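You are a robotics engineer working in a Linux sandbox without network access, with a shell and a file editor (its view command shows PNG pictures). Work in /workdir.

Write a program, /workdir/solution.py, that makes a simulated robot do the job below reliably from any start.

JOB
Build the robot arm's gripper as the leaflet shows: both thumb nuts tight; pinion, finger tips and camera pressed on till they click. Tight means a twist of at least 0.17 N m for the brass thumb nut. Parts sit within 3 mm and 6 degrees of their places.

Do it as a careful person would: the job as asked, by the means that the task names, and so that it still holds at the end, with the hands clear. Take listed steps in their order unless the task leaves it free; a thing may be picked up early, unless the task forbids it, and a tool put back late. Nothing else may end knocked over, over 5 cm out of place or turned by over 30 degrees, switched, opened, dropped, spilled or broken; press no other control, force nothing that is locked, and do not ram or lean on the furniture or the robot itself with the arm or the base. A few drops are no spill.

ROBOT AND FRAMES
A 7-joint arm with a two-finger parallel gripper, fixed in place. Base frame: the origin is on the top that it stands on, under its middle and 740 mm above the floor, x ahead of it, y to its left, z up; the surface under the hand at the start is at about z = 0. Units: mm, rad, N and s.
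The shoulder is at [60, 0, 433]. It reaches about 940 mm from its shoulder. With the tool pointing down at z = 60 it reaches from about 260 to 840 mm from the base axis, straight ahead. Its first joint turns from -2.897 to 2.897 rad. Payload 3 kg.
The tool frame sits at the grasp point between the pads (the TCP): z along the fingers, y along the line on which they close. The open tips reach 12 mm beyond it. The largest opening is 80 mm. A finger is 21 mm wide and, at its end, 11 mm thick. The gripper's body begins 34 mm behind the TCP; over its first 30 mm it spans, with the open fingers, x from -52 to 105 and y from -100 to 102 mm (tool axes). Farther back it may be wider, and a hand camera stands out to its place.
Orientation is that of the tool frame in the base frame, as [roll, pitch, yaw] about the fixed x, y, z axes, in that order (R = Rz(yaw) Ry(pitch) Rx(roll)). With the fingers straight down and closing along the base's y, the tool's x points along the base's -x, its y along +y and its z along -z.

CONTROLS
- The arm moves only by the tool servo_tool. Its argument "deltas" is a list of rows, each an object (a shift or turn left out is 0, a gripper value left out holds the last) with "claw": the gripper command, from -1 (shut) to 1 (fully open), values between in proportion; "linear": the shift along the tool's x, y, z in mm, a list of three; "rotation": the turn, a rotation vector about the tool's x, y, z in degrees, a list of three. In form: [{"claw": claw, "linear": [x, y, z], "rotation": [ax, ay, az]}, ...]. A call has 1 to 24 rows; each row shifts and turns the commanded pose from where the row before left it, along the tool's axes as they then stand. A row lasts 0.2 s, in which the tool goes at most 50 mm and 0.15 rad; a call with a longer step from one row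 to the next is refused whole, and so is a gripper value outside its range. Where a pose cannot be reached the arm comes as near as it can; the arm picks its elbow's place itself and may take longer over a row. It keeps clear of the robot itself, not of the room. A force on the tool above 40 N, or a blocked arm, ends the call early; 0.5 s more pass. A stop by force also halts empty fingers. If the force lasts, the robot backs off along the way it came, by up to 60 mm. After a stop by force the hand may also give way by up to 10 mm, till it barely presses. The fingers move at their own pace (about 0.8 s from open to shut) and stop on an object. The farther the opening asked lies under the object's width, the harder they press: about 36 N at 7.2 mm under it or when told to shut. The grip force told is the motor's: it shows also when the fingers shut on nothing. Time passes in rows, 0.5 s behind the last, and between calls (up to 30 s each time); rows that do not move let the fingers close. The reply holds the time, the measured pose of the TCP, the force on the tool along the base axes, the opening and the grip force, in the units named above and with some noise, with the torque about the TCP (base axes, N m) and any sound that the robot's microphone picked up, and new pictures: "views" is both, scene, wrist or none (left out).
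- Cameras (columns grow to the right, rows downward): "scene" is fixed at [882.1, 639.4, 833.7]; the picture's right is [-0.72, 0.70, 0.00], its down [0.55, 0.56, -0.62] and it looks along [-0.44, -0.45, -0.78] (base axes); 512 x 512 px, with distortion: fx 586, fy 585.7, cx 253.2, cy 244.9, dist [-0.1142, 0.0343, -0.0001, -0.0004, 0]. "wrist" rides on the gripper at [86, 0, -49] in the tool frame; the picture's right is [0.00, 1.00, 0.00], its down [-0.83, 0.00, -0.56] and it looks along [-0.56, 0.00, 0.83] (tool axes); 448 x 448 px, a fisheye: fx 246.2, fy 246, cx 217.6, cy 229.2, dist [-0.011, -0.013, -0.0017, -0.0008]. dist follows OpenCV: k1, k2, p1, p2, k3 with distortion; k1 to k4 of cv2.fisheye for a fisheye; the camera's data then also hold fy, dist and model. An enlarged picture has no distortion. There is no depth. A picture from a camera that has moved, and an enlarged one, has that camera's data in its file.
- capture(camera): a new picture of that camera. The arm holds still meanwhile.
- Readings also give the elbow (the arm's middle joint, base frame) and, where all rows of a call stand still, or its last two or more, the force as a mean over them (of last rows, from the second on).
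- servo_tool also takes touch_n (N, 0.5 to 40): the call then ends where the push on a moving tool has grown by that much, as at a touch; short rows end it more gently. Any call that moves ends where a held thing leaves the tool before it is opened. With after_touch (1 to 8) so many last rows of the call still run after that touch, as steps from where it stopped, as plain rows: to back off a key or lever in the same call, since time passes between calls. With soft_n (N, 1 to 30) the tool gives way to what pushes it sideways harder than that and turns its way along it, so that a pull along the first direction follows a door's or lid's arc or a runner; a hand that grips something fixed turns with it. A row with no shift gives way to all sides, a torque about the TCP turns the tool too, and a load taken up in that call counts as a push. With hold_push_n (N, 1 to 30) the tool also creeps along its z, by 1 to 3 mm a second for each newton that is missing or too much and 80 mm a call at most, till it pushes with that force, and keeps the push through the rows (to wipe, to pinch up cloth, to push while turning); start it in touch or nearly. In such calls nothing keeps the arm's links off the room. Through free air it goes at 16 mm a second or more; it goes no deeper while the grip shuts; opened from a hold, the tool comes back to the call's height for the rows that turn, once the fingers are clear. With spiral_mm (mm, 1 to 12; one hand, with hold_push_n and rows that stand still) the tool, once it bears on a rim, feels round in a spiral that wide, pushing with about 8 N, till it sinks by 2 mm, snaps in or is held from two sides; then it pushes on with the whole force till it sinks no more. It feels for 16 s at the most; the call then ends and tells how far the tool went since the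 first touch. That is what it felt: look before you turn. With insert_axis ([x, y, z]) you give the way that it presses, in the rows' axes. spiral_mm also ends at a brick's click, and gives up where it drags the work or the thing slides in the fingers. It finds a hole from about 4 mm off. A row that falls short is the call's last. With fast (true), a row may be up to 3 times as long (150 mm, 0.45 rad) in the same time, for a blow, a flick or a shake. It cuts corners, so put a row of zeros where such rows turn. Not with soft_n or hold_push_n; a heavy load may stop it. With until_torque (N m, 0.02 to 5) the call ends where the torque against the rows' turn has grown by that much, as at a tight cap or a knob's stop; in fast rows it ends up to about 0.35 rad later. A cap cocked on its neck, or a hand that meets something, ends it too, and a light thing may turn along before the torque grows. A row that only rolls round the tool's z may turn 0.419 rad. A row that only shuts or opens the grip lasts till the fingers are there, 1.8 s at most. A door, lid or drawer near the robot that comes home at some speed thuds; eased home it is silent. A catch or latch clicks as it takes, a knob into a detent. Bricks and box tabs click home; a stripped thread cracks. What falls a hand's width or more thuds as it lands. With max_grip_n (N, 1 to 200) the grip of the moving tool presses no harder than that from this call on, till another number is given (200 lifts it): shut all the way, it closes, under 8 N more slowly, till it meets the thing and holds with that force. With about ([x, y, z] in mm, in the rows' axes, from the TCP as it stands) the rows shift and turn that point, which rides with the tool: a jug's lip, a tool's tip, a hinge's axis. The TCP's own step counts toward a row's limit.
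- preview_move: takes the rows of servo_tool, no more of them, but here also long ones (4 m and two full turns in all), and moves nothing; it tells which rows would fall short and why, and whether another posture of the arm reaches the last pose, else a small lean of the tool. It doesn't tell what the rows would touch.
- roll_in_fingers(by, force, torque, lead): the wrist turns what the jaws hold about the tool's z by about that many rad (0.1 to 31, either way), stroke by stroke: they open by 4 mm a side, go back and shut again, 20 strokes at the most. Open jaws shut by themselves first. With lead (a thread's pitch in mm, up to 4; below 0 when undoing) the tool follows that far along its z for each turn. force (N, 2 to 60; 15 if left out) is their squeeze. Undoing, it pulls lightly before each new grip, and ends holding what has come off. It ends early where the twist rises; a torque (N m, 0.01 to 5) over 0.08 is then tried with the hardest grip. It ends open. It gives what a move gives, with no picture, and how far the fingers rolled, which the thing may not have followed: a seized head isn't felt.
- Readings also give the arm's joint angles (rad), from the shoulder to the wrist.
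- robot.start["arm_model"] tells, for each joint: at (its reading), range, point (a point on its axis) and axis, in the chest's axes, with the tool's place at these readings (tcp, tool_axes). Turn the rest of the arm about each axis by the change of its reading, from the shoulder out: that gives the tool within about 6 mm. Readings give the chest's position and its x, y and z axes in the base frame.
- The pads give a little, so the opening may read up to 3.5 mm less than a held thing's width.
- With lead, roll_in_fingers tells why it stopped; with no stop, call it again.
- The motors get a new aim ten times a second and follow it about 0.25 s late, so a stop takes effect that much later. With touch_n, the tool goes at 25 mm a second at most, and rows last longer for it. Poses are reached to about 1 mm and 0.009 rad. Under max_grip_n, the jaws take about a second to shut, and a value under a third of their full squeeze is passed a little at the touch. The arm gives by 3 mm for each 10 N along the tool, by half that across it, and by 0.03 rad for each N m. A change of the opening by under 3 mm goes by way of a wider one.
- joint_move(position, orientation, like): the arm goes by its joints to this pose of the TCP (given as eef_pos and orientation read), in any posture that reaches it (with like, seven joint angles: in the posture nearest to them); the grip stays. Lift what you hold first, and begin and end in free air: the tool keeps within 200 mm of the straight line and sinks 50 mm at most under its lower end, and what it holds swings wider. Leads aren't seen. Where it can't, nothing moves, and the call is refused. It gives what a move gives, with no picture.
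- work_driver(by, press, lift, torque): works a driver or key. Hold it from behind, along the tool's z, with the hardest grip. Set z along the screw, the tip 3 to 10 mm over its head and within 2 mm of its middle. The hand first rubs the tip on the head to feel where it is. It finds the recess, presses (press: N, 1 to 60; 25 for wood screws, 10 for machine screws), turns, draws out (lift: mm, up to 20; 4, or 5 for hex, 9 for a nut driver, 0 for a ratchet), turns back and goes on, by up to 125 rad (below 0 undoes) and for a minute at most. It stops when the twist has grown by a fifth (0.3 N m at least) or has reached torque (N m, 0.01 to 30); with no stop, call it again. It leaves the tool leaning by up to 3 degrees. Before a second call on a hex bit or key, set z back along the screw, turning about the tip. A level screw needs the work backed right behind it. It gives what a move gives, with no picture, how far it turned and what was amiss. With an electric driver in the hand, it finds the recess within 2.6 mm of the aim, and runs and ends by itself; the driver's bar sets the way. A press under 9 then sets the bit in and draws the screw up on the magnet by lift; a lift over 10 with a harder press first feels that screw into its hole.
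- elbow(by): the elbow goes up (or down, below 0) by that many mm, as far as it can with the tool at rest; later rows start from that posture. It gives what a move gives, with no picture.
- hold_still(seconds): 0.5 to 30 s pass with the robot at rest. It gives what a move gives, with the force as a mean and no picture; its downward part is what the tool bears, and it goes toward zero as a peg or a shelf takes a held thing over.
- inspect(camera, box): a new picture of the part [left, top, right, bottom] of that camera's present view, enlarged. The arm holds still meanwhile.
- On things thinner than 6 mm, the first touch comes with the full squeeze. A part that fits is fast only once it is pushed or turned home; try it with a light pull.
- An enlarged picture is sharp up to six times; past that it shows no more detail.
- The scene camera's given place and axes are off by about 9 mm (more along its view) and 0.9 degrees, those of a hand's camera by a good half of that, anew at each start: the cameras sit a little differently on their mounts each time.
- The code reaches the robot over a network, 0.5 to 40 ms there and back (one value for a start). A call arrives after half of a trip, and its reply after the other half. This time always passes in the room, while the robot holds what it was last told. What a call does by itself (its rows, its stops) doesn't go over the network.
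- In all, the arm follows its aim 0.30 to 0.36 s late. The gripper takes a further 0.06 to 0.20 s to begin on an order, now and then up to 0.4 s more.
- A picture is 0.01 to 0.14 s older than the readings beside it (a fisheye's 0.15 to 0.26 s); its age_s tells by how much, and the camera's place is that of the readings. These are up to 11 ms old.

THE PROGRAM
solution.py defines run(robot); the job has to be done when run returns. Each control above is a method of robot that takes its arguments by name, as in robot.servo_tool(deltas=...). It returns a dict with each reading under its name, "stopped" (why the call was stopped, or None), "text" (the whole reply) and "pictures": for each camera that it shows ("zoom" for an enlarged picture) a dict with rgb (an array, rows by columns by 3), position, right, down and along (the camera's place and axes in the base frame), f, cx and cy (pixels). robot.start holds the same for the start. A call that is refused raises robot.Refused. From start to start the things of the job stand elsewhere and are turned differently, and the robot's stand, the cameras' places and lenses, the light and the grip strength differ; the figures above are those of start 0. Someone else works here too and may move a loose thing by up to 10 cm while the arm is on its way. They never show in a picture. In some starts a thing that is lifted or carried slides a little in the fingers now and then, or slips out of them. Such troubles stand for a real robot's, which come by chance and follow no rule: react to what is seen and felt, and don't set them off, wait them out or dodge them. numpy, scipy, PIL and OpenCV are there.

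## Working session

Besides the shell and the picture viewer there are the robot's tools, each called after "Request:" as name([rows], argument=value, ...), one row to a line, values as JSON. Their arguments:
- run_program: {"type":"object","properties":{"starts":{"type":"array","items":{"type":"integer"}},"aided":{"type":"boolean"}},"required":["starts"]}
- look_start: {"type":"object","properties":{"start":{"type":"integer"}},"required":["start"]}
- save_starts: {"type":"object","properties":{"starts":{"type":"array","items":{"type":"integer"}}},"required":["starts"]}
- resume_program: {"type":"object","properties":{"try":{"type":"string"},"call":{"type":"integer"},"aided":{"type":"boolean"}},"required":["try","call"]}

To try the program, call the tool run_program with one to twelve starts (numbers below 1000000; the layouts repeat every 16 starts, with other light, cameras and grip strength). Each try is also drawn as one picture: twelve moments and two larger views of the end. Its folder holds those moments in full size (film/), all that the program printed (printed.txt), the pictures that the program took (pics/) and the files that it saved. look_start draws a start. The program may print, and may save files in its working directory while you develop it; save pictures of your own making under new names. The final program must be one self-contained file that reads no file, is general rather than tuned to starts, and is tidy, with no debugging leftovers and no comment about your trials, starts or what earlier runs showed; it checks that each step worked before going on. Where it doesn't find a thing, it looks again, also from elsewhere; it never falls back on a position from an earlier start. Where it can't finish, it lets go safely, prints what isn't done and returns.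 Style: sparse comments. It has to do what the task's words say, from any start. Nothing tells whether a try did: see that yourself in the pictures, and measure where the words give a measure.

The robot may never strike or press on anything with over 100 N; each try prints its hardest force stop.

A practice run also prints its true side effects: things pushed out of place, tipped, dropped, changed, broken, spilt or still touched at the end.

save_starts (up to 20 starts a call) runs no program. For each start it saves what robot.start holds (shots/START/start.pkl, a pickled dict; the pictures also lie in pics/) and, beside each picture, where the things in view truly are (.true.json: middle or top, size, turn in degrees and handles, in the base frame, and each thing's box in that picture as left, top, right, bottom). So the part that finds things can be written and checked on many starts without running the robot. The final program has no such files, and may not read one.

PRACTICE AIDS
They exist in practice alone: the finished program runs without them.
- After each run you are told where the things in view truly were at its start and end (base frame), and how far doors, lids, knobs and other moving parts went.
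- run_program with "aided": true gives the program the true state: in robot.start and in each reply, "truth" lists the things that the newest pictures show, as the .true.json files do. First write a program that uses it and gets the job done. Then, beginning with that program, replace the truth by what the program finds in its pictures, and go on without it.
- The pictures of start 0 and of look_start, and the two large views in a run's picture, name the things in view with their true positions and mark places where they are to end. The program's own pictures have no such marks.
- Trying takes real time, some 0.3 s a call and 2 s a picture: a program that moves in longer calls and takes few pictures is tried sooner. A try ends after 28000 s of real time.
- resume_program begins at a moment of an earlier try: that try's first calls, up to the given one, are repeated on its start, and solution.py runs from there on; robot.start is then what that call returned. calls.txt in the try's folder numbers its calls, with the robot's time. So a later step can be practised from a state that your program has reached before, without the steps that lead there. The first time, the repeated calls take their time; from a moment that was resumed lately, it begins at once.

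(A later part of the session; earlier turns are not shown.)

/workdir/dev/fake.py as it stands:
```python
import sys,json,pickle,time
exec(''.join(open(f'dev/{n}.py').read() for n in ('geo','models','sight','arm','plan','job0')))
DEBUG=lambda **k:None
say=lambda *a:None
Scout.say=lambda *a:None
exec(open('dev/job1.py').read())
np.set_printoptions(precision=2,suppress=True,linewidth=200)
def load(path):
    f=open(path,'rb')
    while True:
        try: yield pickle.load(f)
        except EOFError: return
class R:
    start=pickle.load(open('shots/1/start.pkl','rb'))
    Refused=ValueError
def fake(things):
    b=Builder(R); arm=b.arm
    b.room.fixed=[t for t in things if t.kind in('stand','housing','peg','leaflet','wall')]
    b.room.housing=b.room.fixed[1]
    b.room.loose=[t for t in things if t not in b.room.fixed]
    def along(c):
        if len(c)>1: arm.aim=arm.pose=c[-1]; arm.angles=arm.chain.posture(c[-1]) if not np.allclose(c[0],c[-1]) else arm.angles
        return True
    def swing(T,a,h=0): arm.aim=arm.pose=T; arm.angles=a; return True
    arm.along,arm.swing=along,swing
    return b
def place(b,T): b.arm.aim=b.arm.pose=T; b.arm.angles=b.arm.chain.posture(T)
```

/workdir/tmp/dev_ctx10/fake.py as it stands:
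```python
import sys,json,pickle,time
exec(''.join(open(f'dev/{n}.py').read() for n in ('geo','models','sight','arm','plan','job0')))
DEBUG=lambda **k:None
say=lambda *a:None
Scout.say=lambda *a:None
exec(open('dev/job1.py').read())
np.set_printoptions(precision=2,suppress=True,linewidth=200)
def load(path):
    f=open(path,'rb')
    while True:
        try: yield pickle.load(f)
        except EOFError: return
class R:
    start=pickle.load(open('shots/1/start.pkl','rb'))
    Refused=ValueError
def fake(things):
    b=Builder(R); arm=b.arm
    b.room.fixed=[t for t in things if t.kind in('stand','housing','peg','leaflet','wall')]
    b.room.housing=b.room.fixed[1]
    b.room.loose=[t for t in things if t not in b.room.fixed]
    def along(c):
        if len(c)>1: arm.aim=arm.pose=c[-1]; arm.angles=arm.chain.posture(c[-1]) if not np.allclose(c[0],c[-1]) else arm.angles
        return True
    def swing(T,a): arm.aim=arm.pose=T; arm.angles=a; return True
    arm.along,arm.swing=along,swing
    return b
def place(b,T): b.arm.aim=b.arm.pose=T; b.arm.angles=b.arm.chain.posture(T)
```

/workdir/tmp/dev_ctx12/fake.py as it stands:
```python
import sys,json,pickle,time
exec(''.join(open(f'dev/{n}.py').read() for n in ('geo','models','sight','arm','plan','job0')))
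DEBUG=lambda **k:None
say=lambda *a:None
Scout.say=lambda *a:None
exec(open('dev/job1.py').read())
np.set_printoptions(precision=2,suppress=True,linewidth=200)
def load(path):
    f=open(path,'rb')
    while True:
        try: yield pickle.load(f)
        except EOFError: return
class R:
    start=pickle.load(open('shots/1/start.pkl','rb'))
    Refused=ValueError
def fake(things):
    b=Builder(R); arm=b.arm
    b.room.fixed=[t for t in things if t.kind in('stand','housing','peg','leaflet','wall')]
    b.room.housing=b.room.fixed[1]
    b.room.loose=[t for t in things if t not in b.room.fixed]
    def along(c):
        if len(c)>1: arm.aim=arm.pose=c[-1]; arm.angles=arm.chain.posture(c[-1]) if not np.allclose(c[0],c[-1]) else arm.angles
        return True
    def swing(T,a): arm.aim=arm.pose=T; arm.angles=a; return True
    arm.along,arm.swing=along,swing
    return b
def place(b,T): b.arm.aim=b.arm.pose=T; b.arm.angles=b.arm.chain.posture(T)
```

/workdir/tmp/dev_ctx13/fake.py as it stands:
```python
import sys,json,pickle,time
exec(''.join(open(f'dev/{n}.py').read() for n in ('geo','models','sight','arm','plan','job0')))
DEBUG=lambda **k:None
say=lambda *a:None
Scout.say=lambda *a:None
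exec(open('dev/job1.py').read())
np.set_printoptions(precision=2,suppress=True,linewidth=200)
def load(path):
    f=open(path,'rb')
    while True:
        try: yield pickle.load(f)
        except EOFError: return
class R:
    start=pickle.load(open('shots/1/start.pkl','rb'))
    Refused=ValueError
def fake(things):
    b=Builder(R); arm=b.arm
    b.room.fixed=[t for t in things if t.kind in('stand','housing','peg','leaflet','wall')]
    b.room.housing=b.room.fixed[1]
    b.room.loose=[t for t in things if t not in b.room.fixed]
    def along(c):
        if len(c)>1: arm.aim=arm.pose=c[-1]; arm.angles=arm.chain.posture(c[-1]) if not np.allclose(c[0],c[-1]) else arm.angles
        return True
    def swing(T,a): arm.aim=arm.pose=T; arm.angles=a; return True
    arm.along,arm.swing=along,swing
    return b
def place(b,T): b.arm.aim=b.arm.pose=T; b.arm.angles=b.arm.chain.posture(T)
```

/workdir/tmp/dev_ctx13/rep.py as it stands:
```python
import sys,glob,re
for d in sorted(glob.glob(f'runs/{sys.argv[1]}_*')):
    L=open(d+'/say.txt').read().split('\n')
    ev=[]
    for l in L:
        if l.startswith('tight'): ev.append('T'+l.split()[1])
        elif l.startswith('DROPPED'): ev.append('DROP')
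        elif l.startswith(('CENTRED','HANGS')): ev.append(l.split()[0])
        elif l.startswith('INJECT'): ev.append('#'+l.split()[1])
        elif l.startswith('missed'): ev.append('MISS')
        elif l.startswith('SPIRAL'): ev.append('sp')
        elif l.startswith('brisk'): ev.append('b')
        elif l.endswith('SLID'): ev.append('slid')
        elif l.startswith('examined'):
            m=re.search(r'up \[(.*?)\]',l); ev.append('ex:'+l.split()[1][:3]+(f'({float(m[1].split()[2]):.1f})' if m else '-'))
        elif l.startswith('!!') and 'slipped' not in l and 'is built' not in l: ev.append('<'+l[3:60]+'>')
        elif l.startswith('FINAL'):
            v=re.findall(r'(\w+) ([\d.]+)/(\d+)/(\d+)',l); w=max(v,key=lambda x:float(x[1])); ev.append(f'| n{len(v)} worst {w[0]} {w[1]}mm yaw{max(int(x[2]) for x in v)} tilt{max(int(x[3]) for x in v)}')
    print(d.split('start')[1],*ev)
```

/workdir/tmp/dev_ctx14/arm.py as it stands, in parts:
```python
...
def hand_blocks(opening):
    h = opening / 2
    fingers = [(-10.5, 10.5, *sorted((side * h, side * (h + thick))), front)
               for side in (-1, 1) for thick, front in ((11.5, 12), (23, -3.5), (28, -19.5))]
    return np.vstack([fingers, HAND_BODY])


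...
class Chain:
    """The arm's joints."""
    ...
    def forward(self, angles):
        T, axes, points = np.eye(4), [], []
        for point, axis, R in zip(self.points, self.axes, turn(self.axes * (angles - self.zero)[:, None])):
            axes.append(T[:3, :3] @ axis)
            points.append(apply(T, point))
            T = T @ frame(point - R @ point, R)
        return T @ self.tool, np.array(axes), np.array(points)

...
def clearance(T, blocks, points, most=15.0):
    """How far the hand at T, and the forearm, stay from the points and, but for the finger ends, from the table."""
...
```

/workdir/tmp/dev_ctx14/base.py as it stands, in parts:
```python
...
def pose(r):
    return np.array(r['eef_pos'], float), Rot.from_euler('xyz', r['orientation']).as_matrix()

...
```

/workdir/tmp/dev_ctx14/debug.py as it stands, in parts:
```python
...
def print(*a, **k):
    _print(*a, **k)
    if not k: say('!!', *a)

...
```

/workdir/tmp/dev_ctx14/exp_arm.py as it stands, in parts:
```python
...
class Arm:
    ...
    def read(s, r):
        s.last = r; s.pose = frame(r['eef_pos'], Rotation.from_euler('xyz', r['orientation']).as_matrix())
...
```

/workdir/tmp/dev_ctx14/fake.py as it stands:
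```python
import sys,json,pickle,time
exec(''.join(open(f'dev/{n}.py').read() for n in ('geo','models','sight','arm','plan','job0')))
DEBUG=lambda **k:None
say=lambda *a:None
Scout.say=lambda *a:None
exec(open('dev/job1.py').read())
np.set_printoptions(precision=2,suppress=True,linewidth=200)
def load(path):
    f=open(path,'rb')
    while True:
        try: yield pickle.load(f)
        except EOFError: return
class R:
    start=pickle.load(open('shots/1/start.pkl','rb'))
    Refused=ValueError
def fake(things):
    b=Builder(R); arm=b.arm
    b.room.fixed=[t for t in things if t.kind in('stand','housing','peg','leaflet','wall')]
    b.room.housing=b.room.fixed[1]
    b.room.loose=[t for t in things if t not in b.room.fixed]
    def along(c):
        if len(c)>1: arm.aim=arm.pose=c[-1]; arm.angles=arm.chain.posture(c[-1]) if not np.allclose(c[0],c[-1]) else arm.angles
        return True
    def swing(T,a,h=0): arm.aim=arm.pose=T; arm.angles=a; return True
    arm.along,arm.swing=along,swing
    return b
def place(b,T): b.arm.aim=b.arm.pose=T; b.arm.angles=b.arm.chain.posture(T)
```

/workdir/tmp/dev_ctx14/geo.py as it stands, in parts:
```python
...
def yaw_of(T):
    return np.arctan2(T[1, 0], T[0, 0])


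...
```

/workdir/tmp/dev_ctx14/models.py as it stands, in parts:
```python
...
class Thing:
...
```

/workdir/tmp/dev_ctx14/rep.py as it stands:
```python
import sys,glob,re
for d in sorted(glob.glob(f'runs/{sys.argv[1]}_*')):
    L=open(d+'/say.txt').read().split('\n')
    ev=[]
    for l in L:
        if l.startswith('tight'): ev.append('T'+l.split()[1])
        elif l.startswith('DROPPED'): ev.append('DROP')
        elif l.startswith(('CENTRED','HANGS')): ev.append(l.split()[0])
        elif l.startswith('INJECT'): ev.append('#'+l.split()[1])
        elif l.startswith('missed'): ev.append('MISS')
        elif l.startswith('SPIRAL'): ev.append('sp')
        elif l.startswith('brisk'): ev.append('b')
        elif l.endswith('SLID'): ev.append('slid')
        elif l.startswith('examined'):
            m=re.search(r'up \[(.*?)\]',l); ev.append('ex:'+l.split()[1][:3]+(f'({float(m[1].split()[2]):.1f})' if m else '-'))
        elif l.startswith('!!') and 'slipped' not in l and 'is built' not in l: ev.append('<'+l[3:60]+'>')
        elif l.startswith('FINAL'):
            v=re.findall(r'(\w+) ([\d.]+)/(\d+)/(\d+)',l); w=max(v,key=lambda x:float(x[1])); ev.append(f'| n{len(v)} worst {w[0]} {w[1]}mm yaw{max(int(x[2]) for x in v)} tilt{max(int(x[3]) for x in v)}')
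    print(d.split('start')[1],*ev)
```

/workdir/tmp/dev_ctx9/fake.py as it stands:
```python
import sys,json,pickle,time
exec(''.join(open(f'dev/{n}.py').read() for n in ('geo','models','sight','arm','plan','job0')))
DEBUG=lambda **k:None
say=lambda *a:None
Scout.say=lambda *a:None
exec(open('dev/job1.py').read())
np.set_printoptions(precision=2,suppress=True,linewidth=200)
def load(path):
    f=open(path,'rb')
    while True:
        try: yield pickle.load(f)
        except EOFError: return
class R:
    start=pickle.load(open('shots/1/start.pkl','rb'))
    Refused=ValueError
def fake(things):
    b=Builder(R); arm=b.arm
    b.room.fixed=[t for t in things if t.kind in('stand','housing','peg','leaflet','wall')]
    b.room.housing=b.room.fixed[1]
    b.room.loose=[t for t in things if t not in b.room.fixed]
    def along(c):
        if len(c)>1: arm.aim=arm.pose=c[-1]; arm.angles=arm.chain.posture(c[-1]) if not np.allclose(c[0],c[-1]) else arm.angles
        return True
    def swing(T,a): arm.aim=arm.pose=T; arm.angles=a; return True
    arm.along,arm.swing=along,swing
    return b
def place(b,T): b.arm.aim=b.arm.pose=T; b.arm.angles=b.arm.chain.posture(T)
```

Request:
run_program(starts=[612,613,614,615,616,617,618,619,620,621,622,623], aided=true)

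```text
start 612: the program ran to its end; ended at 1109 s after 650 calls; force stops 0; side effects: none; picture: runs/077_start612/film.png
truly, at the start (base frame, mm): black gripper servo middle [561.0, 79.0, 23.0], turned 151.0 degrees; blue toothed jaw middle [683.0, 189.0, 29.0], turned -125.0 degrees; blue toothed jaw middle [818.0, 237.0, 29.0], turned 128.0 degrees; grey bridge plate middle [374.0, 180.0, 8.0], turned -155.0 degrees; orange pinion middle [651.0, 279.0, 6.0], turned 168.0 degrees; red finger tip middle [535.0, 259.0, 12.0], turned -105.0 degrees; red finger tip middle [382.0, 54.0, 12.0], turned 173.0 degrees; brass thumb nut middle [450.0, 330.0, 7.0], turned 128.0 degrees; brass thumb nut middle [217.0, 261.0, 7.0], turned -107.0 degrees; green camera middle [342.0, 287.0, 14.0], turned 76.0 degrees
truly, at the end (base frame, mm): black gripper servo middle [490.0, 190.0, 30.0], turned 179.0 degrees; blue toothed jaw middle [503.0, 201.0, 63.0], turned 1.0 degrees; blue toothed jaw middle [496.0, 178.0, 63.0], turned -180.0 degrees; grey bridge plate middle [500.0, 190.0, 67.0], turned -180.0 degrees; red finger tip middle [538.0, 190.0, 90.0], turned 180.0 degrees; red finger tip middle [461.0, 190.0, 90.0], turned 0.0 degrees; brass thumb nut middle [500.0, 236.0, 71.0], turned -25.0 degrees; brass thumb nut middle [500.0, 144.0, 71.0], turned -124.0 degrees; green camera middle [550.0, 238.0, 48.0], turned 90.0 degrees; leaflet middle [585.0, -87.0, 133.0], turned -178.0 degrees
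Servo: the servo slipped out of the fingers.
Finger tip 2: the tip slipped out of the fingers.
The gripper is built.

start 613: the program ran to its end; ended at 1100 s after 651 calls; force stops 0; side effects: none; picture: runs/077_start613/film.png
truly, at the start (base frame, mm): black gripper servo middle [480.0, 297.0, 23.0], turned -89.0 degrees; blue toothed jaw middle [381.0, 258.0, 29.0], turned 139.0 degrees; blue toothed jaw middle [564.0, 278.0, 29.0], turned 14.0 degrees; grey bridge plate middle [144.0, 135.0, 8.0], turned -63.0 degrees; orange pinion middle [628.0, 133.0, 6.0], turned 75.0 degrees; red finger tip middle [237.0, 263.0, 12.0], turned 5.0 degrees; red finger tip middle [454.0, 212.0, 12.0], turned -34.0 degrees; brass thumb nut middle [329.0, 181.0, 7.0], turned 13.0 degrees; brass thumb nut middle [283.0, 241.0, 7.0], turned 122.0 degrees; green camera middle [288.0, -53.0, 14.0], turned 113.0 degrees
truly, at the end (base frame, mm): black gripper servo middle [440.0, 140.0, 30.0], turned 179.0 degrees; blue toothed jaw middle [454.0, 152.0, 63.0], turned 0.0 degrees; blue toothed jaw middle [447.0, 129.0, 63.0], turned -180.0 degrees; grey bridge plate middle [451.0, 140.0, 67.0], turned 0.0 degrees; red finger tip middle [412.0, 140.0, 90.0], turned 0.0 degrees; red finger tip middle [489.0, 140.0, 90.0], turned 0.0 degrees; brass thumb nut middle [450.0, 94.0, 71.0], turned 170.0 degrees; brass thumb nut middle [450.0, 186.0, 71.0], turned 17.0 degrees; green camera middle [500.0, 188.0, 48.0], turned -180.0 degrees; leaflet middle [544.0, -160.0, 133.0], turned -173.0 degrees
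Thumb nut 1: the nut slipped out of the fingers.
Camera: the camera slipped out of the fingers.
The gripper is built.

start 614: the program ran to its end; ended at 892 s after 554 calls; force stops 0; side effects: none; picture: runs/077_start614/film.png
truly, at the start (base frame, mm): black gripper servo middle [253.0, -129.0, 23.0], turned -5.0 degrees; blue toothed jaw middle [442.0, -215.0, 29.0], turned 173.0 degrees; blue toothed jaw middle [548.0, -218.0, 29.0], turned 0.0 degrees; grey bridge plate middle [618.0, -75.0, 8.0], turned 34.0 degrees; orange pinion middle [312.0, -194.0, 6.0], turned -170.0 degrees; red finger tip middle [599.0, -165.0, 12.0], turned 135.0 degrees; red finger tip middle [811.0, -152.0, 12.0], turned -55.0 degrees; brass thumb nut middle [682.0, -184.0, 7.0], turned -40.0 degrees; brass thumb nut middle [495.0, -271.0, 7.0], turned -92.0 degrees; green camera middle [648.0, -277.0, 14.0], turned -105.0 degrees; leaflet middle [476.0, 129.0, 133.0], turned -1.0 degrees
truly, at the end (base frame, mm): black gripper servo middle [510.0, -140.0, 30.0], turned 1.0 degrees; blue toothed jaw middle [498.0, -151.0, 63.0], turned -180.0 degrees; blue toothed jaw middle [503.0, -128.0, 63.0], turned 0.0 degrees; grey bridge plate middle [500.0, -140.0, 67.0], turned 0.0 degrees; red finger tip middle [462.0, -140.0, 90.0], turned 0.0 degrees; red finger tip middle [539.0, -140.0, 90.0], turned 0.0 degrees; brass thumb nut middle [500.0, -94.0, 71.0], turned -60.0 degrees; brass thumb nut middle [500.0, -186.0, 71.0], turned -55.0 degrees; green camera middle [450.0, -188.0, 48.0], turned 180.0 degrees; leaflet middle [476.0, 129.0, 133.0], turned -1.0 degrees
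The gripper is built.

start 615: the program ran to its end; ended at 899 s after 518 calls; force stops 0; side effects: none; picture: runs/077_start615/film.png
truly, at the start (base frame, mm): black gripper servo middle [422.0, 164.0, 23.0], turned 65.0 degrees; blue toothed jaw middle [470.0, 246.0, 29.0], turned -49.0 degrees; blue toothed jaw middle [658.0, 449.0, 29.0], turned 25.0 degrees; grey bridge plate middle [108.0, 169.0, 8.0], turned -6.0 degrees; orange pinion middle [505.0, 504.0, 6.0], turned 14.0 degrees; red finger tip middle [225.0, 111.0, 12.0], turned -78.0 degrees; red finger tip middle [343.0, 32.0, 12.0], turned -142.0 degrees; brass thumb nut middle [227.0, 270.0, 7.0], turned -46.0 degrees; brass thumb nut middle [310.0, 397.0, 7.0], turned -27.0 degrees; green camera middle [240.0, 223.0, 14.0], turned 87.0 degrees; leaflet middle [594.0, 69.0, 133.0], turned -135.0 degrees; tape measure middle [325.0, -297.0, 33.0], turned -111.0 degrees
truly, at the end (base frame, mm): black gripper servo middle [389.0, 304.0, 30.0], turned -135.0 degrees; blue toothed jaw middle [390.0, 321.0, 63.0], turned 46.0 degrees; blue toothed jaw middle [403.0, 302.0, 63.0], turned -135.0 degrees; grey bridge plate middle [396.0, 311.0, 67.0], turned 45.0 degrees; orange pinion middle [396.0, 311.0, 52.0], turned 0.0 degrees; red finger tip middle [423.0, 338.0, 90.0], turned -135.0 degrees; red finger tip middle [370.0, 285.0, 90.0], turned -135.0 degrees; brass thumb nut middle [363.0, 344.0, 71.0], turned 82.0 degrees; brass thumb nut middle [428.0, 279.0, 71.0], turned -179.0 degrees; green camera middle [397.0, 381.0, 48.0], turned 45.0 degrees; leaflet middle [594.0, 69.0, 133.0], turned -135.0 degrees
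The gripper is built.

start 616: the program ran to its end; ended at 920 s after 554 calls; force stops 0; side effects: none; picture: runs/077_start616/film.png
truly, at the start (base frame, mm): black gripper servo middle [553.0, 80.0, 23.0], turned -129.0 degrees; blue toothed jaw middle [339.0, 249.0, 29.0], turned 72.0 degrees; blue toothed jaw middle [860.0, 235.0, 29.0], turned 104.0 degrees; grey bridge plate middle [275.0, 79.0, 8.0], turned 118.0 degrees; orange pinion middle [700.0, 240.0, 6.0], turned -180.0 degrees; red finger tip middle [375.0, 159.0, 12.0], turned 48.0 degrees; red finger tip middle [243.0, 324.0, 12.0], turned 162.0 degrees; brass thumb nut middle [465.0, 313.0, 7.0], turned 29.0 degrees; brass thumb nut middle [401.0, 216.0, 7.0], turned 6.0 degrees; green camera middle [455.0, 79.0, 14.0], turned -21.0 degrees; leaflet middle [542.0, -124.0, 133.0], turned -171.0 degrees
truly, at the end (base frame, mm): black gripper servo middle [490.0, 190.0, 30.0], turned 180.0 degrees; blue toothed jaw middle [503.0, 201.0, 63.0], turned 0.0 degrees; blue toothed jaw middle [498.0, 179.0, 63.0], turned -180.0 degrees; grey bridge plate middle [500.0, 190.0, 67.0], turned 180.0 degrees; red finger tip middle [538.0, 190.0, 90.0], turned 0.0 degrees; red finger tip middle [462.0, 190.0, 90.0], turned 180.0 degrees; brass thumb nut middle [500.0, 236.0, 71.0], turned -109.0 degrees; brass thumb nut middle [500.0, 144.0, 71.0], turned 165.0 degrees; green camera middle [550.0, 238.0, 48.0], turned 0.0 degrees; leaflet middle [542.0, -124.0, 133.0], turned -171.0 degrees
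The gripper is built.

start 617: the program ran to its end; ended at 926 s after 552 calls; force stops 0; side effects: none; picture: runs/077_start617/film.png
truly, at the start (base frame, mm): black gripper servo middle [728.0, 74.0, 23.0], turned 68.0 degrees; blue toothed jaw middle [534.0, 269.0, 29.0], turned -67.0 degrees; blue toothed jaw middle [830.0, 207.0, 29.0], turned -86.0 degrees; grey bridge plate middle [375.0, 219.0, 8.0], turned -73.0 degrees; orange pinion middle [606.0, 79.0, 6.0], turned 164.0 degrees; red finger tip middle [597.0, 252.0, 12.0], turned 180.0 degrees; red finger tip middle [645.0, 143.0, 12.0], turned -64.0 degrees; brass thumb nut middle [417.0, 26.0, 7.0], turned 20.0 degrees; brass thumb nut middle [287.0, 310.0, 7.0], turned 165.0 degrees; green camera middle [440.0, 287.0, 14.0], turned -112.0 degrees; leaflet middle [543.0, -173.0, 133.0], turned -167.0 degrees
truly, at the end (base frame, mm): black gripper servo middle [490.0, 140.0, 30.0], turned -179.0 degrees; blue toothed jaw middle [502.0, 151.0, 63.0], turned 0.0 degrees; blue toothed jaw middle [498.0, 128.0, 63.0], turned -180.0 degrees; grey bridge plate middle [500.0, 139.0, 67.0], turned -180.0 degrees; red finger tip middle [462.0, 140.0, 90.0], turned 180.0 degrees; red finger tip middle [538.0, 140.0, 90.0], turned 180.0 degrees; brass thumb nut middle [500.0, 186.0, 71.0], turned -113.0 degrees; brass thumb nut middle [500.0, 94.0, 71.0], turned 146.0 degrees; green camera middle [550.0, 188.0, 48.0], turned -180.0 degrees; leaflet middle [543.0, -173.0, 133.0], turned -167.0 degrees
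Jaw 2: the jaw slipped out of the fingers.
Thumb nut 1: the nut is not where it was seen.
Camera: the camera slipped out of the fingers.
The gripper is built.

start 618: the program ran to its end; ended at 982 s after 593 calls; force stops 0; side effects: none; picture: runs/077_start618/film.png
truly, at the start (base frame, mm): black gripper servo middle [656.0, 285.0, 23.0], turned -122.0 degrees; blue toothed jaw middle [405.0, 114.0, 29.0], turned 103.0 degrees; blue toothed jaw middle [733.0, 25.0, 29.0], turned -4.0 degrees; grey bridge plate middle [183.0, 137.0, 8.0], turned -37.0 degrees; orange pinion middle [679.0, 143.0, 6.0], turned 177.0 degrees; red finger tip middle [176.0, 234.0, 12.0], turned 119.0 degrees; red finger tip middle [441.0, 226.0, 12.0], turned -59.0 degrees; brass thumb nut middle [381.0, 284.0, 7.0], turned 41.0 degrees; brass thumb nut middle [352.0, 226.0, 7.0], turned -136.0 degrees; green camera middle [447.0, -17.0, 14.0], turned -62.0 degrees
truly, at the end (base frame, mm): black gripper servo middle [490.0, 140.0, 30.0], turned -180.0 degrees; blue toothed jaw middle [503.0, 152.0, 63.0], turned 0.0 degrees; blue toothed jaw middle [498.0, 128.0, 63.0], turned -180.0 degrees; grey bridge plate middle [499.0, 140.0, 67.0], turned 0.0 degrees; orange pinion middle [500.0, 140.0, 52.0], turned -157.0 degrees; red finger tip middle [462.0, 140.0, 90.0], turned -180.0 degrees; red finger tip middle [538.0, 140.0, 90.0], turned 0.0 degrees; brass thumb nut middle [500.0, 94.0, 71.0], turned 16.0 degrees; brass thumb nut middle [500.0, 186.0, 71.0], turned 27.0 degrees; green camera middle [550.0, 188.0, 48.0], turned -90.0 degrees; leaflet middle [424.0, -156.0, 133.0], turned 177.0 degrees
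The gripper is built.

start 619: the program ran to its end; ended at 906 s after 568 calls; force stops 0; side effects: none; picture: runs/077_start619/film.png
truly, at the start (base frame, mm): black gripper servo middle [645.0, 110.0, 23.0], turned 141.0 degrees; blue toothed jaw middle [739.0, 322.0, 29.0], turned -18.0 degrees; blue toothed jaw middle [767.0, 103.0, 29.0], turned -28.0 degrees; grey bridge plate middle [185.0, 82.0, 8.0], turned -156.0 degrees; orange pinion middle [596.0, 340.0, 6.0], turned -16.0 degrees; red finger tip middle [340.0, 260.0, 12.0], turned 160.0 degrees; red finger tip middle [652.0, 190.0, 12.0], turned -48.0 degrees; brass thumb nut middle [242.0, 269.0, 7.0], turned 152.0 degrees; brass thumb nut middle [498.0, 303.0, 7.0], turned 77.0 degrees; green camera middle [387.0, 220.0, 14.0], turned 8.0 degrees; leaflet middle [527.0, -67.0, 133.0], turned -180.0 degrees
truly, at the end (base frame, mm): black gripper servo middle [490.0, 190.0, 30.0], turned 179.0 degrees; blue toothed jaw middle [503.0, 201.0, 63.0], turned 1.0 degrees; blue toothed jaw middle [498.0, 178.0, 63.0], turned 180.0 degrees; grey bridge plate middle [501.0, 189.0, 67.0], turned 180.0 degrees; red finger tip middle [539.0, 190.0, 90.0], turned -180.0 degrees; red finger tip middle [462.0, 190.0, 90.0], turned 0.0 degrees; brass thumb nut middle [500.0, 144.0, 71.0], turned 162.0 degrees; brass thumb nut middle [500.0, 236.0, 71.0], turned 123.0 degrees; green camera middle [550.0, 238.0, 48.0], turned 90.0 degrees; leaflet middle [527.0, -67.0, 133.0], turned -180.0 degrees
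Jaw 1: the jaw is not where it was seen.
The gripper is built.

start 620: the program ran to its end; ended at 841 s after 494 calls; force stops 0; side effects: none; picture: runs/077_start620/film.png
truly, at the start (base frame, mm): black gripper servo middle [640.0, 121.0, 23.0], turned -155.0 degrees; blue toothed jaw middle [747.0, 57.0, 29.0], turned 104.0 degrees; blue toothed jaw middle [758.0, 261.0, 29.0], turned -56.0 degrees; grey bridge plate middle [153.0, 122.0, 8.0], turned -85.0 degrees; orange pinion middle [579.0, 278.0, 6.0], turned 165.0 degrees; red finger tip middle [370.0, 154.0, 12.0], turned 142.0 degrees; red finger tip middle [432.0, 42.0, 12.0], turned -172.0 degrees; brass thumb nut middle [332.0, 201.0, 7.0], turned -17.0 degrees; brass thumb nut middle [347.0, 45.0, 7.0], turned -63.0 degrees; green camera middle [380.0, 237.0, 14.0], turned -140.0 degrees; leaflet middle [515.0, -139.0, 133.0], turned -179.0 degrees
truly, at the end (base frame, mm): black gripper servo middle [490.0, 140.0, 30.0], turned 180.0 degrees; blue toothed jaw middle [497.0, 128.0, 63.0], turned -180.0 degrees; blue toothed jaw middle [503.0, 151.0, 63.0], turned 1.0 degrees; grey bridge plate middle [500.0, 140.0, 67.0], turned 0.0 degrees; red finger tip middle [539.0, 140.0, 90.0], turned -179.0 degrees; red finger tip middle [462.0, 140.0, 90.0], turned 0.0 degrees; brass thumb nut middle [500.0, 186.0, 71.0], turned 121.0 degrees; brass thumb nut middle [500.0, 94.0, 71.0], turned 36.0 degrees; green camera middle [550.0, 188.0, 48.0], turned 180.0 degrees; leaflet middle [515.0, -139.0, 133.0], turned -179.0 degrees
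The gripper is built.

start 621: the program ran to its end; ended at 974 s after 577 calls; force stops 0; side effects: none; picture: runs/077_start621/film.png
truly, at the start (base frame, mm): black gripper servo middle [477.0, -414.0, 23.0], turned 38.0 degrees; blue toothed jaw middle [220.0, -247.0, 29.0], turned -174.0 degrees; blue toothed jaw middle [252.0, -40.0, 29.0], turned 70.0 degrees; grey bridge plate middle [668.0, -409.0, 8.0], turned 19.0 degrees; orange pinion middle [286.0, -112.0, 6.0], turned -63.0 degrees; red finger tip middle [352.0, -377.0, 12.0], turned -16.0 degrees; red finger tip middle [477.0, -485.0, 12.0], turned -82.0 degrees; brass thumb nut middle [416.0, -161.0, 7.0], turned 143.0 degrees; brass thumb nut middle [666.0, -516.0, 7.0], turned 144.0 degrees; green camera middle [530.0, -281.0, 14.0], turned -156.0 degrees; leaflet middle [557.0, -65.0, 133.0], turned -50.0 degrees
truly, at the end (base frame, mm): black gripper servo middle [403.0, -318.0, 30.0], turned -45.0 degrees; blue toothed jaw middle [386.0, -318.0, 63.0], turned 135.0 degrees; blue toothed jaw middle [406.0, -305.0, 63.0], turned -45.0 degrees; grey bridge plate middle [395.0, -311.0, 67.0], turned -45.0 degrees; orange pinion middle [396.0, -311.0, 52.0], turned -45.0 degrees; red finger tip middle [369.0, -285.0, 90.0], turned -45.0 degrees; red finger tip middle [423.0, -338.0, 90.0], turned -46.0 degrees; brass thumb nut middle [363.0, -344.0, 71.0], turned -172.0 degrees; brass thumb nut middle [428.0, -279.0, 71.0], turned 94.0 degrees; green camera middle [327.0, -310.0, 48.0], turned 45.0 degrees; leaflet middle [569.0, -61.0, 133.0], turned -47.0 degrees
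Bridge plate: the bridge is not where it was seen.
The gripper is built.

start 622: the program ran to its end; ended at 857 s after 505 calls; force stops 0; side effects: none; picture: runs/077_start622/film.png
truly, at the start (base frame, mm): black gripper servo middle [636.0, 317.0, 23.0], turned -13.0 degrees; blue toothed jaw middle [735.0, 84.0, 29.0], turned -24.0 degrees; blue toothed jaw middle [467.0, 290.0, 29.0], turned -26.0 degrees; grey bridge plate middle [158.0, 179.0, 8.0], turned -145.0 degrees; orange pinion middle [753.0, 214.0, 6.0], turned 113.0 degrees; red finger tip middle [251.0, 347.0, 12.0], turned 43.0 degrees; red finger tip middle [228.0, 270.0, 12.0], turned 170.0 degrees; brass thumb nut middle [379.0, 90.0, 7.0], turned 125.0 degrees; brass thumb nut middle [316.0, 280.0, 7.0], turned 146.0 degrees; green camera middle [313.0, 164.0, 14.0], turned 159.0 degrees; leaflet middle [563.0, -111.0, 133.0], turned 174.0 degrees
truly, at the end (base frame, mm): black gripper servo middle [490.0, 190.0, 30.0], turned 179.0 degrees; blue toothed jaw middle [498.0, 178.0, 63.0], turned 180.0 degrees; blue toothed jaw middle [503.0, 201.0, 63.0], turned 1.0 degrees; grey bridge plate middle [500.0, 190.0, 67.0], turned 180.0 degrees; red finger tip middle [538.0, 190.0, 90.0], turned 0.0 degrees; red finger tip middle [462.0, 190.0, 90.0], turned 180.0 degrees; brass thumb nut middle [500.0, 236.0, 71.0], turned -115.0 degrees; brass thumb nut middle [500.0, 144.0, 71.0], turned 133.0 degrees; green camera middle [550.0, 238.0, 48.0], turned 180.0 degrees; leaflet middle [563.0, -111.0, 133.0], turned 174.0 degrees
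Jaw 1: the jaw is not where it was seen.
The gripper is built.

start 623: the program ran to its end; ended at 1029 s after 648 calls; force stops 0; side effects: none; picture: runs/077_start623/film.png
truly, at the start (base frame, mm): black gripper servo middle [100.0, 371.0, 23.0], turned 63.0 degrees; blue toothed jaw middle [402.0, 749.0, 29.0], turned 179.0 degrees; blue toothed jaw middle [536.0, 660.0, 29.0], turned -165.0 degrees; grey bridge plate middle [221.0, 303.0, 8.0], turned -83.0 degrees; orange pinion middle [307.0, 581.0, 6.0], turned 71.0 degrees; red finger tip middle [337.0, 399.0, 12.0], turned 131.0 degrees; red finger tip middle [261.0, 131.0, 12.0], turned -31.0 degrees; brass thumb nut middle [-48.0, 295.0, 7.0], turned 63.0 degrees; brass thumb nut middle [29.0, 337.0, 7.0], turned -124.0 degrees; green camera middle [123.0, 267.0, 14.0], turned -8.0 degrees; leaflet middle [529.0, 298.0, 133.0], turned -144.0 degrees
truly, at the end (base frame, mm): black gripper servo middle [248.0, 446.0, 30.0], turned -135.0 degrees; blue toothed jaw middle [249.0, 463.0, 63.0], turned 46.0 degrees; blue toothed jaw middle [261.0, 444.0, 63.0], turned -135.0 degrees; grey bridge plate middle [254.0, 453.0, 67.0], turned -135.0 degrees; red finger tip middle [282.0, 480.0, 90.0], turned -135.0 degrees; red finger tip middle [228.0, 427.0, 90.0], turned 45.0 degrees; brass thumb nut middle [287.0, 420.0, 71.0], turned -14.0 degrees; brass thumb nut middle [222.0, 485.0, 71.0], turned 35.0 degrees; green camera middle [256.0, 522.0, 48.0], turned -45.0 degrees; leaflet middle [529.0, 298.0, 133.0], turned -144.0 degrees
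Jaw 1: the jaw is not where it was seen.
The gripper is built.
```

```bash
cd /workdir; python3 dev/rep.py 077; cat dev/spy.py; cat dev/spy_run.py; cut -c1-150 runs/077_start621/say.txt | grep -v "^stroke\|^tight\|^pressed\|^in \|^let go\|^brisk\|^held\|^slide\|^seated\|^close" | head -60
```

```text
612 DROP ex:ser(0.3) ex:ser(1.0) HANGS ex:ser(1.0) slid ex:bri(1.0) T0.223 T0.277 DROP ex:tip(1.0) CENTRED ex:tip(1.0) sp slid | n10 worst jaw 1.8mm yaw1 tilt0
613 slid DROP ex:nut(-1.0) ex:nut(0.0) ex:nut(-0.0) ex:nut(1.0) T0.273 ex:nut(1.0) T0.240 DROP ex:cam(1.0) sp | n10 worst jaw 1.7mm yaw1 tilt0
614 T0.273 T0.273 b sp b | n10 worst nut 1.0mm yaw1 tilt0
615 T0.250 T0.257 sp | n10 worst tip 1.2mm yaw1 tilt0
616 T0.257 T0.247 | n10 worst nut 1.2mm yaw0 tilt0
617 DROP ex:jaw(1.0) CENTRED <Thumb nut 1: the nut is not where it was seen.> T0.260 T0.243 slid DROP ex:cam(1.0) sp | n10 worst nut 1.0mm yaw1 tilt0
618 slid slid T0.260 T0.240 slid | n10 worst bri 1.1mm yaw0 tilt0
619 <Jaw 1: the jaw is not where it was seen.> T0.270 T0.270 b slid | n10 worst bri 1.3mm yaw1 tilt0
620 T0.243 T0.243 sp | n10 worst tip 1.0mm yaw1 tilt0
621 <Bridge plate: the bridge is not where it was seen.> T0.320 T0.290 | n10 worst nut 1.0mm yaw1 tilt0
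622 <Jaw 1: the jaw is not where it was seen.> T0.263 T0.263 | n10 worst nut 1.1mm yaw1 tilt0
623 <Jaw 1: the jaw is not where it was seen.> T0.237 T0.240 | n10 worst tip 1.3mm yaw1 tilt0
import sys,re
run,t0,t1=sys.argv[1],float(sys.argv[2]),float(sys.argv[3]); pat=sys.argv[4] if len(sys.argv)>4 else ''
for l in open(f'runs/{run}/spy.txt'):
    m=re.search(r'time: ([0-9.]+)',l)
    if m and t0<=float(m[1])<=t1 and re.search(pat,l):
        f=l.strip().split(' | '); g=lambda k:next((x.split(': ',1)[1] for x in f if x.startswith(k)),'')
        rest=[x for x in f[1:] if not x.startswith(('time','eef','orient','contact','mean','moment','grip_w','grasp','joint','stops so','pictures'))]
        print(re.sub(r"\{'position.*\}",'',f[0]),m[1],g('eef'),'F',g('contact'),'w',g('grip_w'),g('joint angles') if len(sys.argv)>5 else '',' '.join(rest)[:330])


_run = run
def run(robot):
    _run(Spy(robot))
_withdraw = Builder.withdraw
def withdraw(self):
    _withdraw(self)
    if len(self.room.fitted) == 10 and TRUTH:
        self.robot.capture(camera='wrist')
        out = []
        for part in self.room.fitted:
            t = min(TRUTH, key=lambda t: np.linalg.norm(np.array(t['centre']) - part.middle))
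            d = np.array(t['centre']) - part.middle
            if np.linalg.norm(d) < 10:
                a = np.degrees(wrap(np.radians(t['yaw']) - yaw_of(part.pose), np.pi / 2)) if part.kind not in ('nut', 'pinion') else 0
                out.append(f"{part.kind[:3]} {np.linalg.norm(d):.1f}/{abs(a):.0f}/{t.get('tilt')}")
        say('FINAL', *out)
Builder.withdraw = withdraw
calibration [ 395.734 -311.254   -0.415    2.355   -0.301    1.966    9.746    0.002    0.007    0.003] 0.9246082949308756
leaflet [558. -65.  -0.] 130.5
[('nut', 417, -161), ('jaw', 220, -247), ('pin', 287, -114), ('jaw', 253, -41), ('nut', 666, -517), ('tip', 477, -486), ('bri', 669, -409), ('cam', 53
== servo 41.5
located servo [ 477.1 -414.6] -142 0.89 0.97
down 55.5 [-131.9    6.7   42.3] F [-0.2 -0.6  0. ] w 34.3
== pinion 82.8
located pinion [ 285.9 -112. ] 4 0.84 1.0
shift pinion ((0, 0, 2.2), -0.1, 0, 0)
down 101.9 [217.2 -62.8  15.3] F [-0.1 -0.5  0.2] w 49.1
set down 112.0 [146.2 -46.1  15.2] F [-0.1  0.  -0.2] w 34.3 stopped in row 13: the force on the tool changed b
located pinion [ 323.8 -174.9] 4 0.82 1.0
down 132.5 [148.  -45.1  14.2] F [ 0.   0.1 -0.8] w 49.3
== jaw 1 158.0
located jaw [ 219.4 -246.5] -174 0.79 0.92
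shift jaw ((0, 0, 26.5), -0.1, 0, 0)
down 178.8 [201.1  99.5  40.1] F [ 0.8 -1.4 -0.5] w 24.5
set down 188.7 [182.9 -32.2  40. ] F [-0.3 -0.9  0.4] w 9.3 stopped in row 13: the force on the tool changed b
located jaw [ 323.8 -149.6] -148 0.73 0.89
down 214.0 [184.6 -31.8  39. ] F [ 0.1 -0.4  0.7] w 30.2
== jaw 2 239.9
located jaw [251.5 -40.1] 70 0.75 0.92
shift jaw ((0, 0, 26.5), 0.35, 0, 0)
down 255.1 [ 296.3 -128.2   42.2] F [ 0.3  0.2 -0.1] w 23.6
set down 264.4 [ 167.1 -101.9   42. ] F [-0.1  0.6  0. ] w 9.0 stopped in row 13: the force on the tool changed b
located jaw [ 324.3 -149.8] 70 0.71 0.91
down 284.0 [ 169.4 -101.1   39. ] F [ 0.1  0.1 -0.8] w 23.9
== bridge plate 307.5
located bridge [ 667.7 -408.7] 19 0.86 0.94
!! Bridge plate: the bridge is not where it was seen.
located bridge [ 736.7 -446.5] 22 0.81 0.77
shift bridge ((0, 0, 7), -0.35, 4, 0)
down 337.7 [-330.6 -148.2   22.2] F [ 0.1 -0.7 -0.2] w 30.4
set down 347.6 [-185.5  -68.8   22.2] F [-0.8  0.   0.2] w 15.3 stopped in row 13: the force on the tool changed b
located bridge [ 575.2 -399.7] -5 0.88 0.92
down 367.1 [-190.2  -64.    19.3] F [-0.9  1.1  0.4] w 42.0
== thumb nut 1 388.9
located nut [ 416.1 -160.3] 0 0.92 1.0
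down 402.3 [  92.4 -121.1   15.7] F [-0.1 -0.3  0.3] w 38.0
== thumb nut 2 594.6
located nut [ 666.3 -516. ] -8 0.92 1.0
shift nut ((0, 0, 4), 0.35, 0, 0)
down 608.3 [-333.6  -46.5   19.1] F [ 0.1  1.5 -0.7] w 38.5
set down 618.3 [-187.6  -63.7   19.4] F [ 0.  -0.1  1.1] w 23.8 stopped in row 14: the force on the tool changed b
located nut [ 575.  -400.6] 0 0.92 1.0
down 641.2 [-188.5  -64.5   15.6] F [-0.6  0.7 -0.2] w 38.0
== finger tip 1 819.0
located tip [ 351.9 -376.8] 165 0.91 1.0
shift tip ((0, 0, 7), 0.5, -7, 0)
down 842.8 [-20.   86.3  22.9] F [ 0.1  0.9 -0.4] w 29.2
set down 852.2 [ 70.8 139.3  22.5] F [0.4 1.  0.9] w 14.6 stopped in row 13: the force on the tool changed b
located tip [ 249.9 -349.5] 164 0.92 1.0
down 872.1 [ 76.  129.9  19.2] F [-0.4  0.2  0.3] w 34.3
== finger tip 2 895.3
located tip [ 476.9 -485.4] 98 0.92 1.0
down 909.3 [-180.7   65.2   19.2] F [-0.5  0.  -0.1] w 33.5
== camera 930.7
located camera [ 530.2 -281.1] 25 0.67 0.95
down 946.6 [ -73.5 -116.    26.6] F [ 0.7 -0.4 -0.1] w 31.7
FINAL ser 0.5/0/0 pin 0.5/0/0 jaw 0.5/0/0 jaw 0.5/0/0 bri 0.8/0/0 nut 1.0/0/0 nut 1.0/0/0 tip 0.7/0/0 tip 0.5/1/0 cam 0.7/0/0
```

```bash
cd /workdir; python3 - <<'E'
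import re
import numpy as np
for l in open('runs/077_start621/spy.txt'):
    m=re.search(r'time: ([0-9.]+)',l); f=re.search(r'contact_force: \[(.*?)\]',l); mo=re.search(r'moment: \[(.*?)\]',l)
    if m and f:
        F=np.array(eval(f[1])); M=np.array(eval(mo[1])) if mo else np.zeros(3)
        p=re.search(r'eef_pos: \[(.*?)\]',l)[1]; P=np.array(eval(p))
        if (np.hypot(*F[:2])>2.2 or np.hypot(*M[:2])>0.2) and np.hypot(P[0]-396,P[1]+311)>60: print(l[:14],m[1],p,F,M)
E
ls runs/077_start621/film; cat dev/debug.py | head -70
```

```text
568 servo_tool 965.1 326.9, -309.5, 60.3 [-1.3  1.8  5.8] [0.07 0.07 0.04]
569 servo_tool 966.2 326.9, -309.5, 60.3 [-1.2  2.   5.5] [0.05 0.07 0.05]
00_0s.png
01_41s.png
02_75s.png
03_109s.png
04_153s.png
05_212s.png
06_329s.png
07_465s.png
08_618s.png
09_725s.png
10_854s.png
11_974s.png


import pickle, time
np.set_printoptions(suppress=True, linewidth=200, precision=3)
LOG = []
def DEBUG(**k):
    for v in k.get('views', []): v.inks = {}
    def plain(v):
        if isinstance(v, View): return dict(picture=v.picture, pose=v.pose.copy(), tool=getattr(v, 'tool', None), width=getattr(v, 'width', None))
        if isinstance(v, Thing): return (v.kind, v.pose.copy(), v.score)
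        if isinstance(v, (list, tuple)): return [plain(u) for u in v]
        return v
    with open('log.pkl', 'ab') as f: pickle.dump({n: plain(v) for n, v in k.items()}, f)
_look = Arm.look
def look(self, *a):
    v = _look(self, *a); v.width = self.width; return v
Arm.look = look
class Spy:
    def __init__(s, robot): s.r = robot; s.n = 0
    def __getattr__(s, name):
        f = getattr(s.r, name)
        if name in ('start', 'Refused'): return f
        def call(**k):
            try:
                r = f(**k); s.n += 1
            except s.r.Refused as why:
                say('REFUSED', name, {a: np.round(b, 2).tolist() for a, b in k.items() if a != 'deltas'}, str(why)[:300])
                raise
            with open('spy.txt', 'a') as o:
                keep = [l for l in r['text'].split('\n') if not l.startswith(('chest', 'elbow'))]
                o.write(f"{s.n} {name} {({a: b for a, b in k.items() if a != 'deltas'})} rows={len(k.get('deltas', []))} | " + ' | '.join(keep) + '\n')
            if r.get('truth'): TRUTH[:] = r['truth']
            return r
        return call
TRUTH = []

def say(*a):
    with open('say.txt', 'a') as f: print(*a, file=f)
_print = print
def print(*a, **k):
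    _print(*a, **k)
    if not k: say('!!', *a)

def near_truth(place):
    t = sorted(TRUTH, key=lambda t: np.linalg.norm(np.array(t['centre']) - place))[:1]
    return [(t[0]['name'].split()[-1], t[0]['centre'], t[0]['yaw'], t[0].get('tilt'))] if t else []

def true_in_hand(self):
    """True middle of the held part minus the believed one, in the tool frame."""
    m = apply(self.arm.pose, self.held.middle)
    t = sorted(TRUTH, key=lambda t: np.linalg.norm(np.array(t['centre']) - m))[:1]
    return t and ('true', ((np.array(t[0]['centre']) - m) @ self.arm.pose[:3, :3]).round(1), t[0].get('tilt'))

def true_on_housing(self, part):
    return [(apply(inverse(self.room.housing.pose), t['centre']).round(1), t['yaw'], t['tilt']) for t in TRUTH if np.linalg.norm(np.array(t['centre']) - part.middle) < 8][:1]

def _say(self, tag):
    r = self.arm.reply
    extra = [l[:50] for l in r['text'].split('\n') if l.startswith(('heard', 'stopped', 'spiral', 'felt'))]
    say(tag, r['time'], apply(inverse(self.room.housing.pose), self.arm.pose[:3, 3]).round(1), 'F', self.arm.force.round(1), 'w', r['grip_width'], *extra)
Scout.say = _say
```

View /workdir/runs/077_start621/film.png

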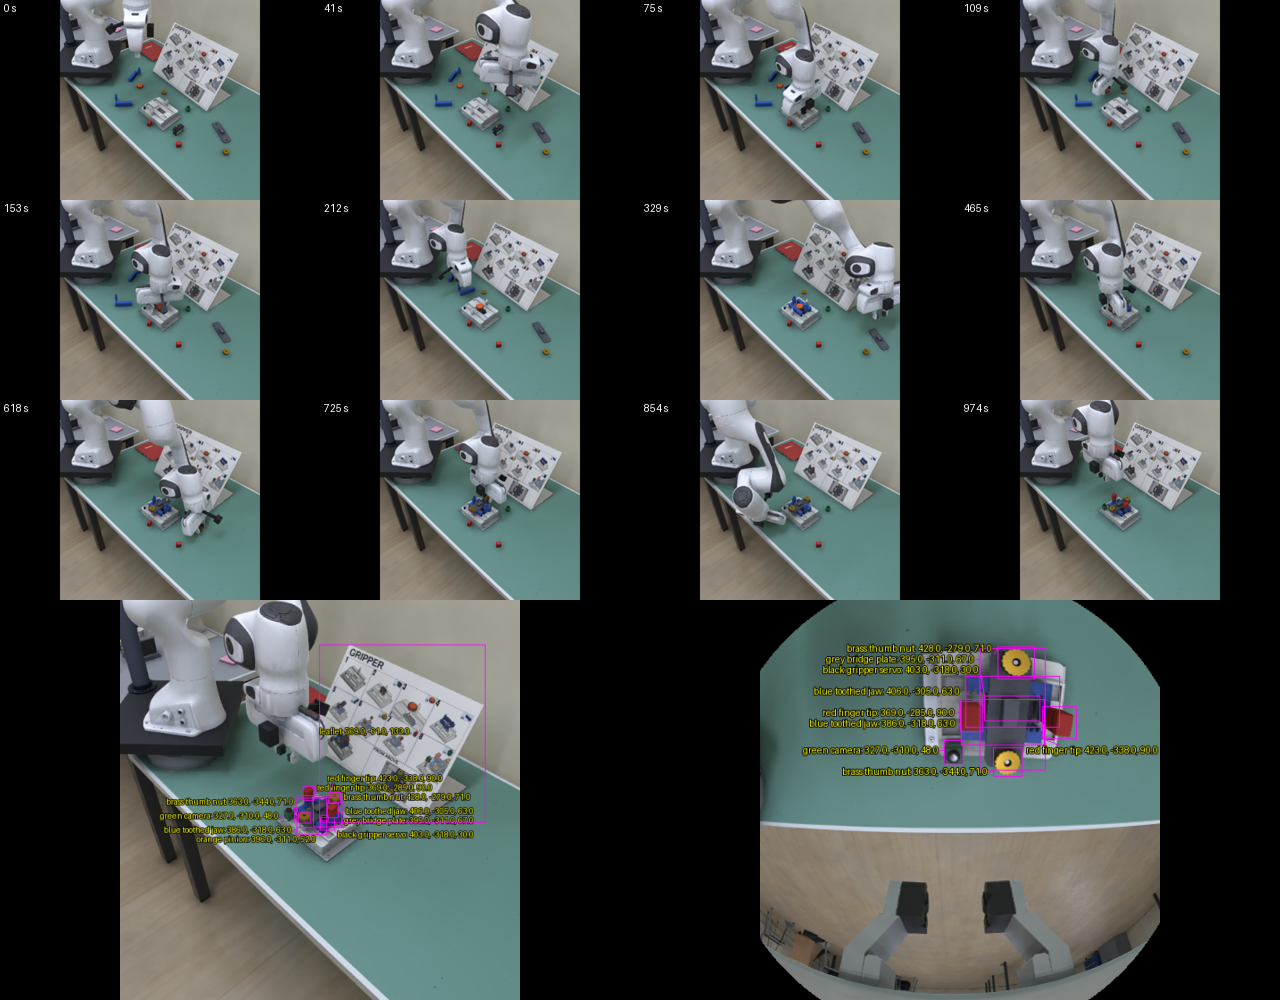

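```bash
cd /workdir; cat > tmp/c.py <<'E'
exec(open('dev/fake.py').read())
import glob
fs=sorted(glob.glob('runs/077_start621/film/*.png')); ims=[cv2.imread(f) for f in fs]
print(ims[0].shape)
k=ims[0].shape[0]/512
for f,im in zip(fs,ims):
    g=lambda i:cv2.cvtColor(i,cv2.COLOR_BGR2GRAY).astype(np.float32)
    tpl=g(ims[0])[int(150*k):int(200*k),int(400*k):int(470*k)]
    r=cv2.matchTemplate(g(im),tpl,cv2.TM_CCOEFF_NORMED); print(f[-12:],np.unravel_index(r.argmax(),r.shape),round(float(r.max()),2))
LAY=pickle.load(open('dev/layouts.pkl','rb')); L=Thing('leaflet',LAY[13]['L']); print(L.pose[:3,3],np.degrees(yaw_of(L.pose)))
ch=Chain(R.start); pts=L.points; prev=None; out=[]
for l in open('runs/077_start621/spy.txt'):
    m=re.search(r'time: ([0-9.]+)',l); j=re.search(r'joint angles: \[(.*?)\]',l); w=re.search(r'grip_width: ([0-9.]+)',l)
    if not(m and j): continue
    a=np.array(eval(j[1]))
    if prev is not None and np.abs(a-prev).max()>.02:
        best=min((clearance(ch.forward(prev+u*(a-prev))[0],hand_blocks(float(w[1])),pts,40) if ch.forward(prev+u*(a-prev))[0][2,3]>30 else 40,round(u,1)) for u in np.linspace(0,1,11))
        out.append((round(best[0],1),best[1],m[1],l.split()[1],ch.forward(a)[0][:3,3].round(),a.round(2)))
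    prev=a
for o in sorted(out,key=lambda o:o[0])[:10]: print(*o)
E
python3 tmp/c.py
```

```text
(400, 640, 3)
lm/00_0s.png (np.int64(117), np.int64(312)) 1.0
m/01_41s.png (np.int64(226), np.int64(411)) 0.58
m/02_75s.png (np.int64(157), np.int64(366)) 0.62
/03_109s.png (np.int64(117), np.int64(312)) 0.87
/04_153s.png (np.int64(157), np.int64(366)) 0.61
/05_212s.png (np.int64(117), np.int64(312)) 0.92
/06_329s.png (np.int64(117), np.int64(312)) 0.99
/07_465s.png (np.int64(117), np.int64(316)) 0.88
/08_618s.png (np.int64(102), np.int64(420)) 0.56
/09_725s.png (np.int64(154), np.int64(298)) 0.64
/10_854s.png (np.int64(117), np.int64(315)) 0.96
/11_974s.png (np.int64(117), np.int64(316)) 0.85
[ 472.97 -119.43    0.  ] 129.0
10.5 0.4 255.1 servo_tool [277. -11.  41.] [-0.22  0.56  0.14  2.88  0.26  0.05  0.  ]
10.6 1.0 250.4 servo_tool [288. -15.  71.] [-0.2   0.42  0.13  2.9   0.25  0.16  0.01]
11.3 0.2 258.8 servo_tool [302. -21. 116.] [-0.17  0.21  0.08  2.93  0.21  0.35  0.04]
11.4 0.0 257.3 servo_tool [282. -14.  61.] [-0.22  0.47  0.14  2.9   0.26  0.11  0.01]
13.8 1.0 264.4 servo_tool [ 350. -121.   42.] [-0.37  0.57 -0.02  2.62  0.    0.3  -0.03]
14.3 0.1 269.7 servo_tool [ 366. -127.   85.] [-0.36  0.43 -0.03  2.63 -0.    0.43 -0.03]
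15.3 0.9 247.9 servo_tool [292. -17.  86.] [-0.19  0.35  0.11  2.92  0.24  0.22  0.02]
20.7 0.4 351.9 servo_tool [ 575. -384.   48.] [-0.3   0.96 -0.33  1.83 -0.25  0.25  1.41]
22.4 0.7 946.6 servo_tool [ 529. -281.   26.] [-0.55  0.83  0.01  2.08 -0.02  0.24 -0.91]
22.4 0.2 950.4 servo_tool [ 529. -281.   46.] [-0.55  0.77  0.01  2.11 -0.02  0.26 -0.92]
```

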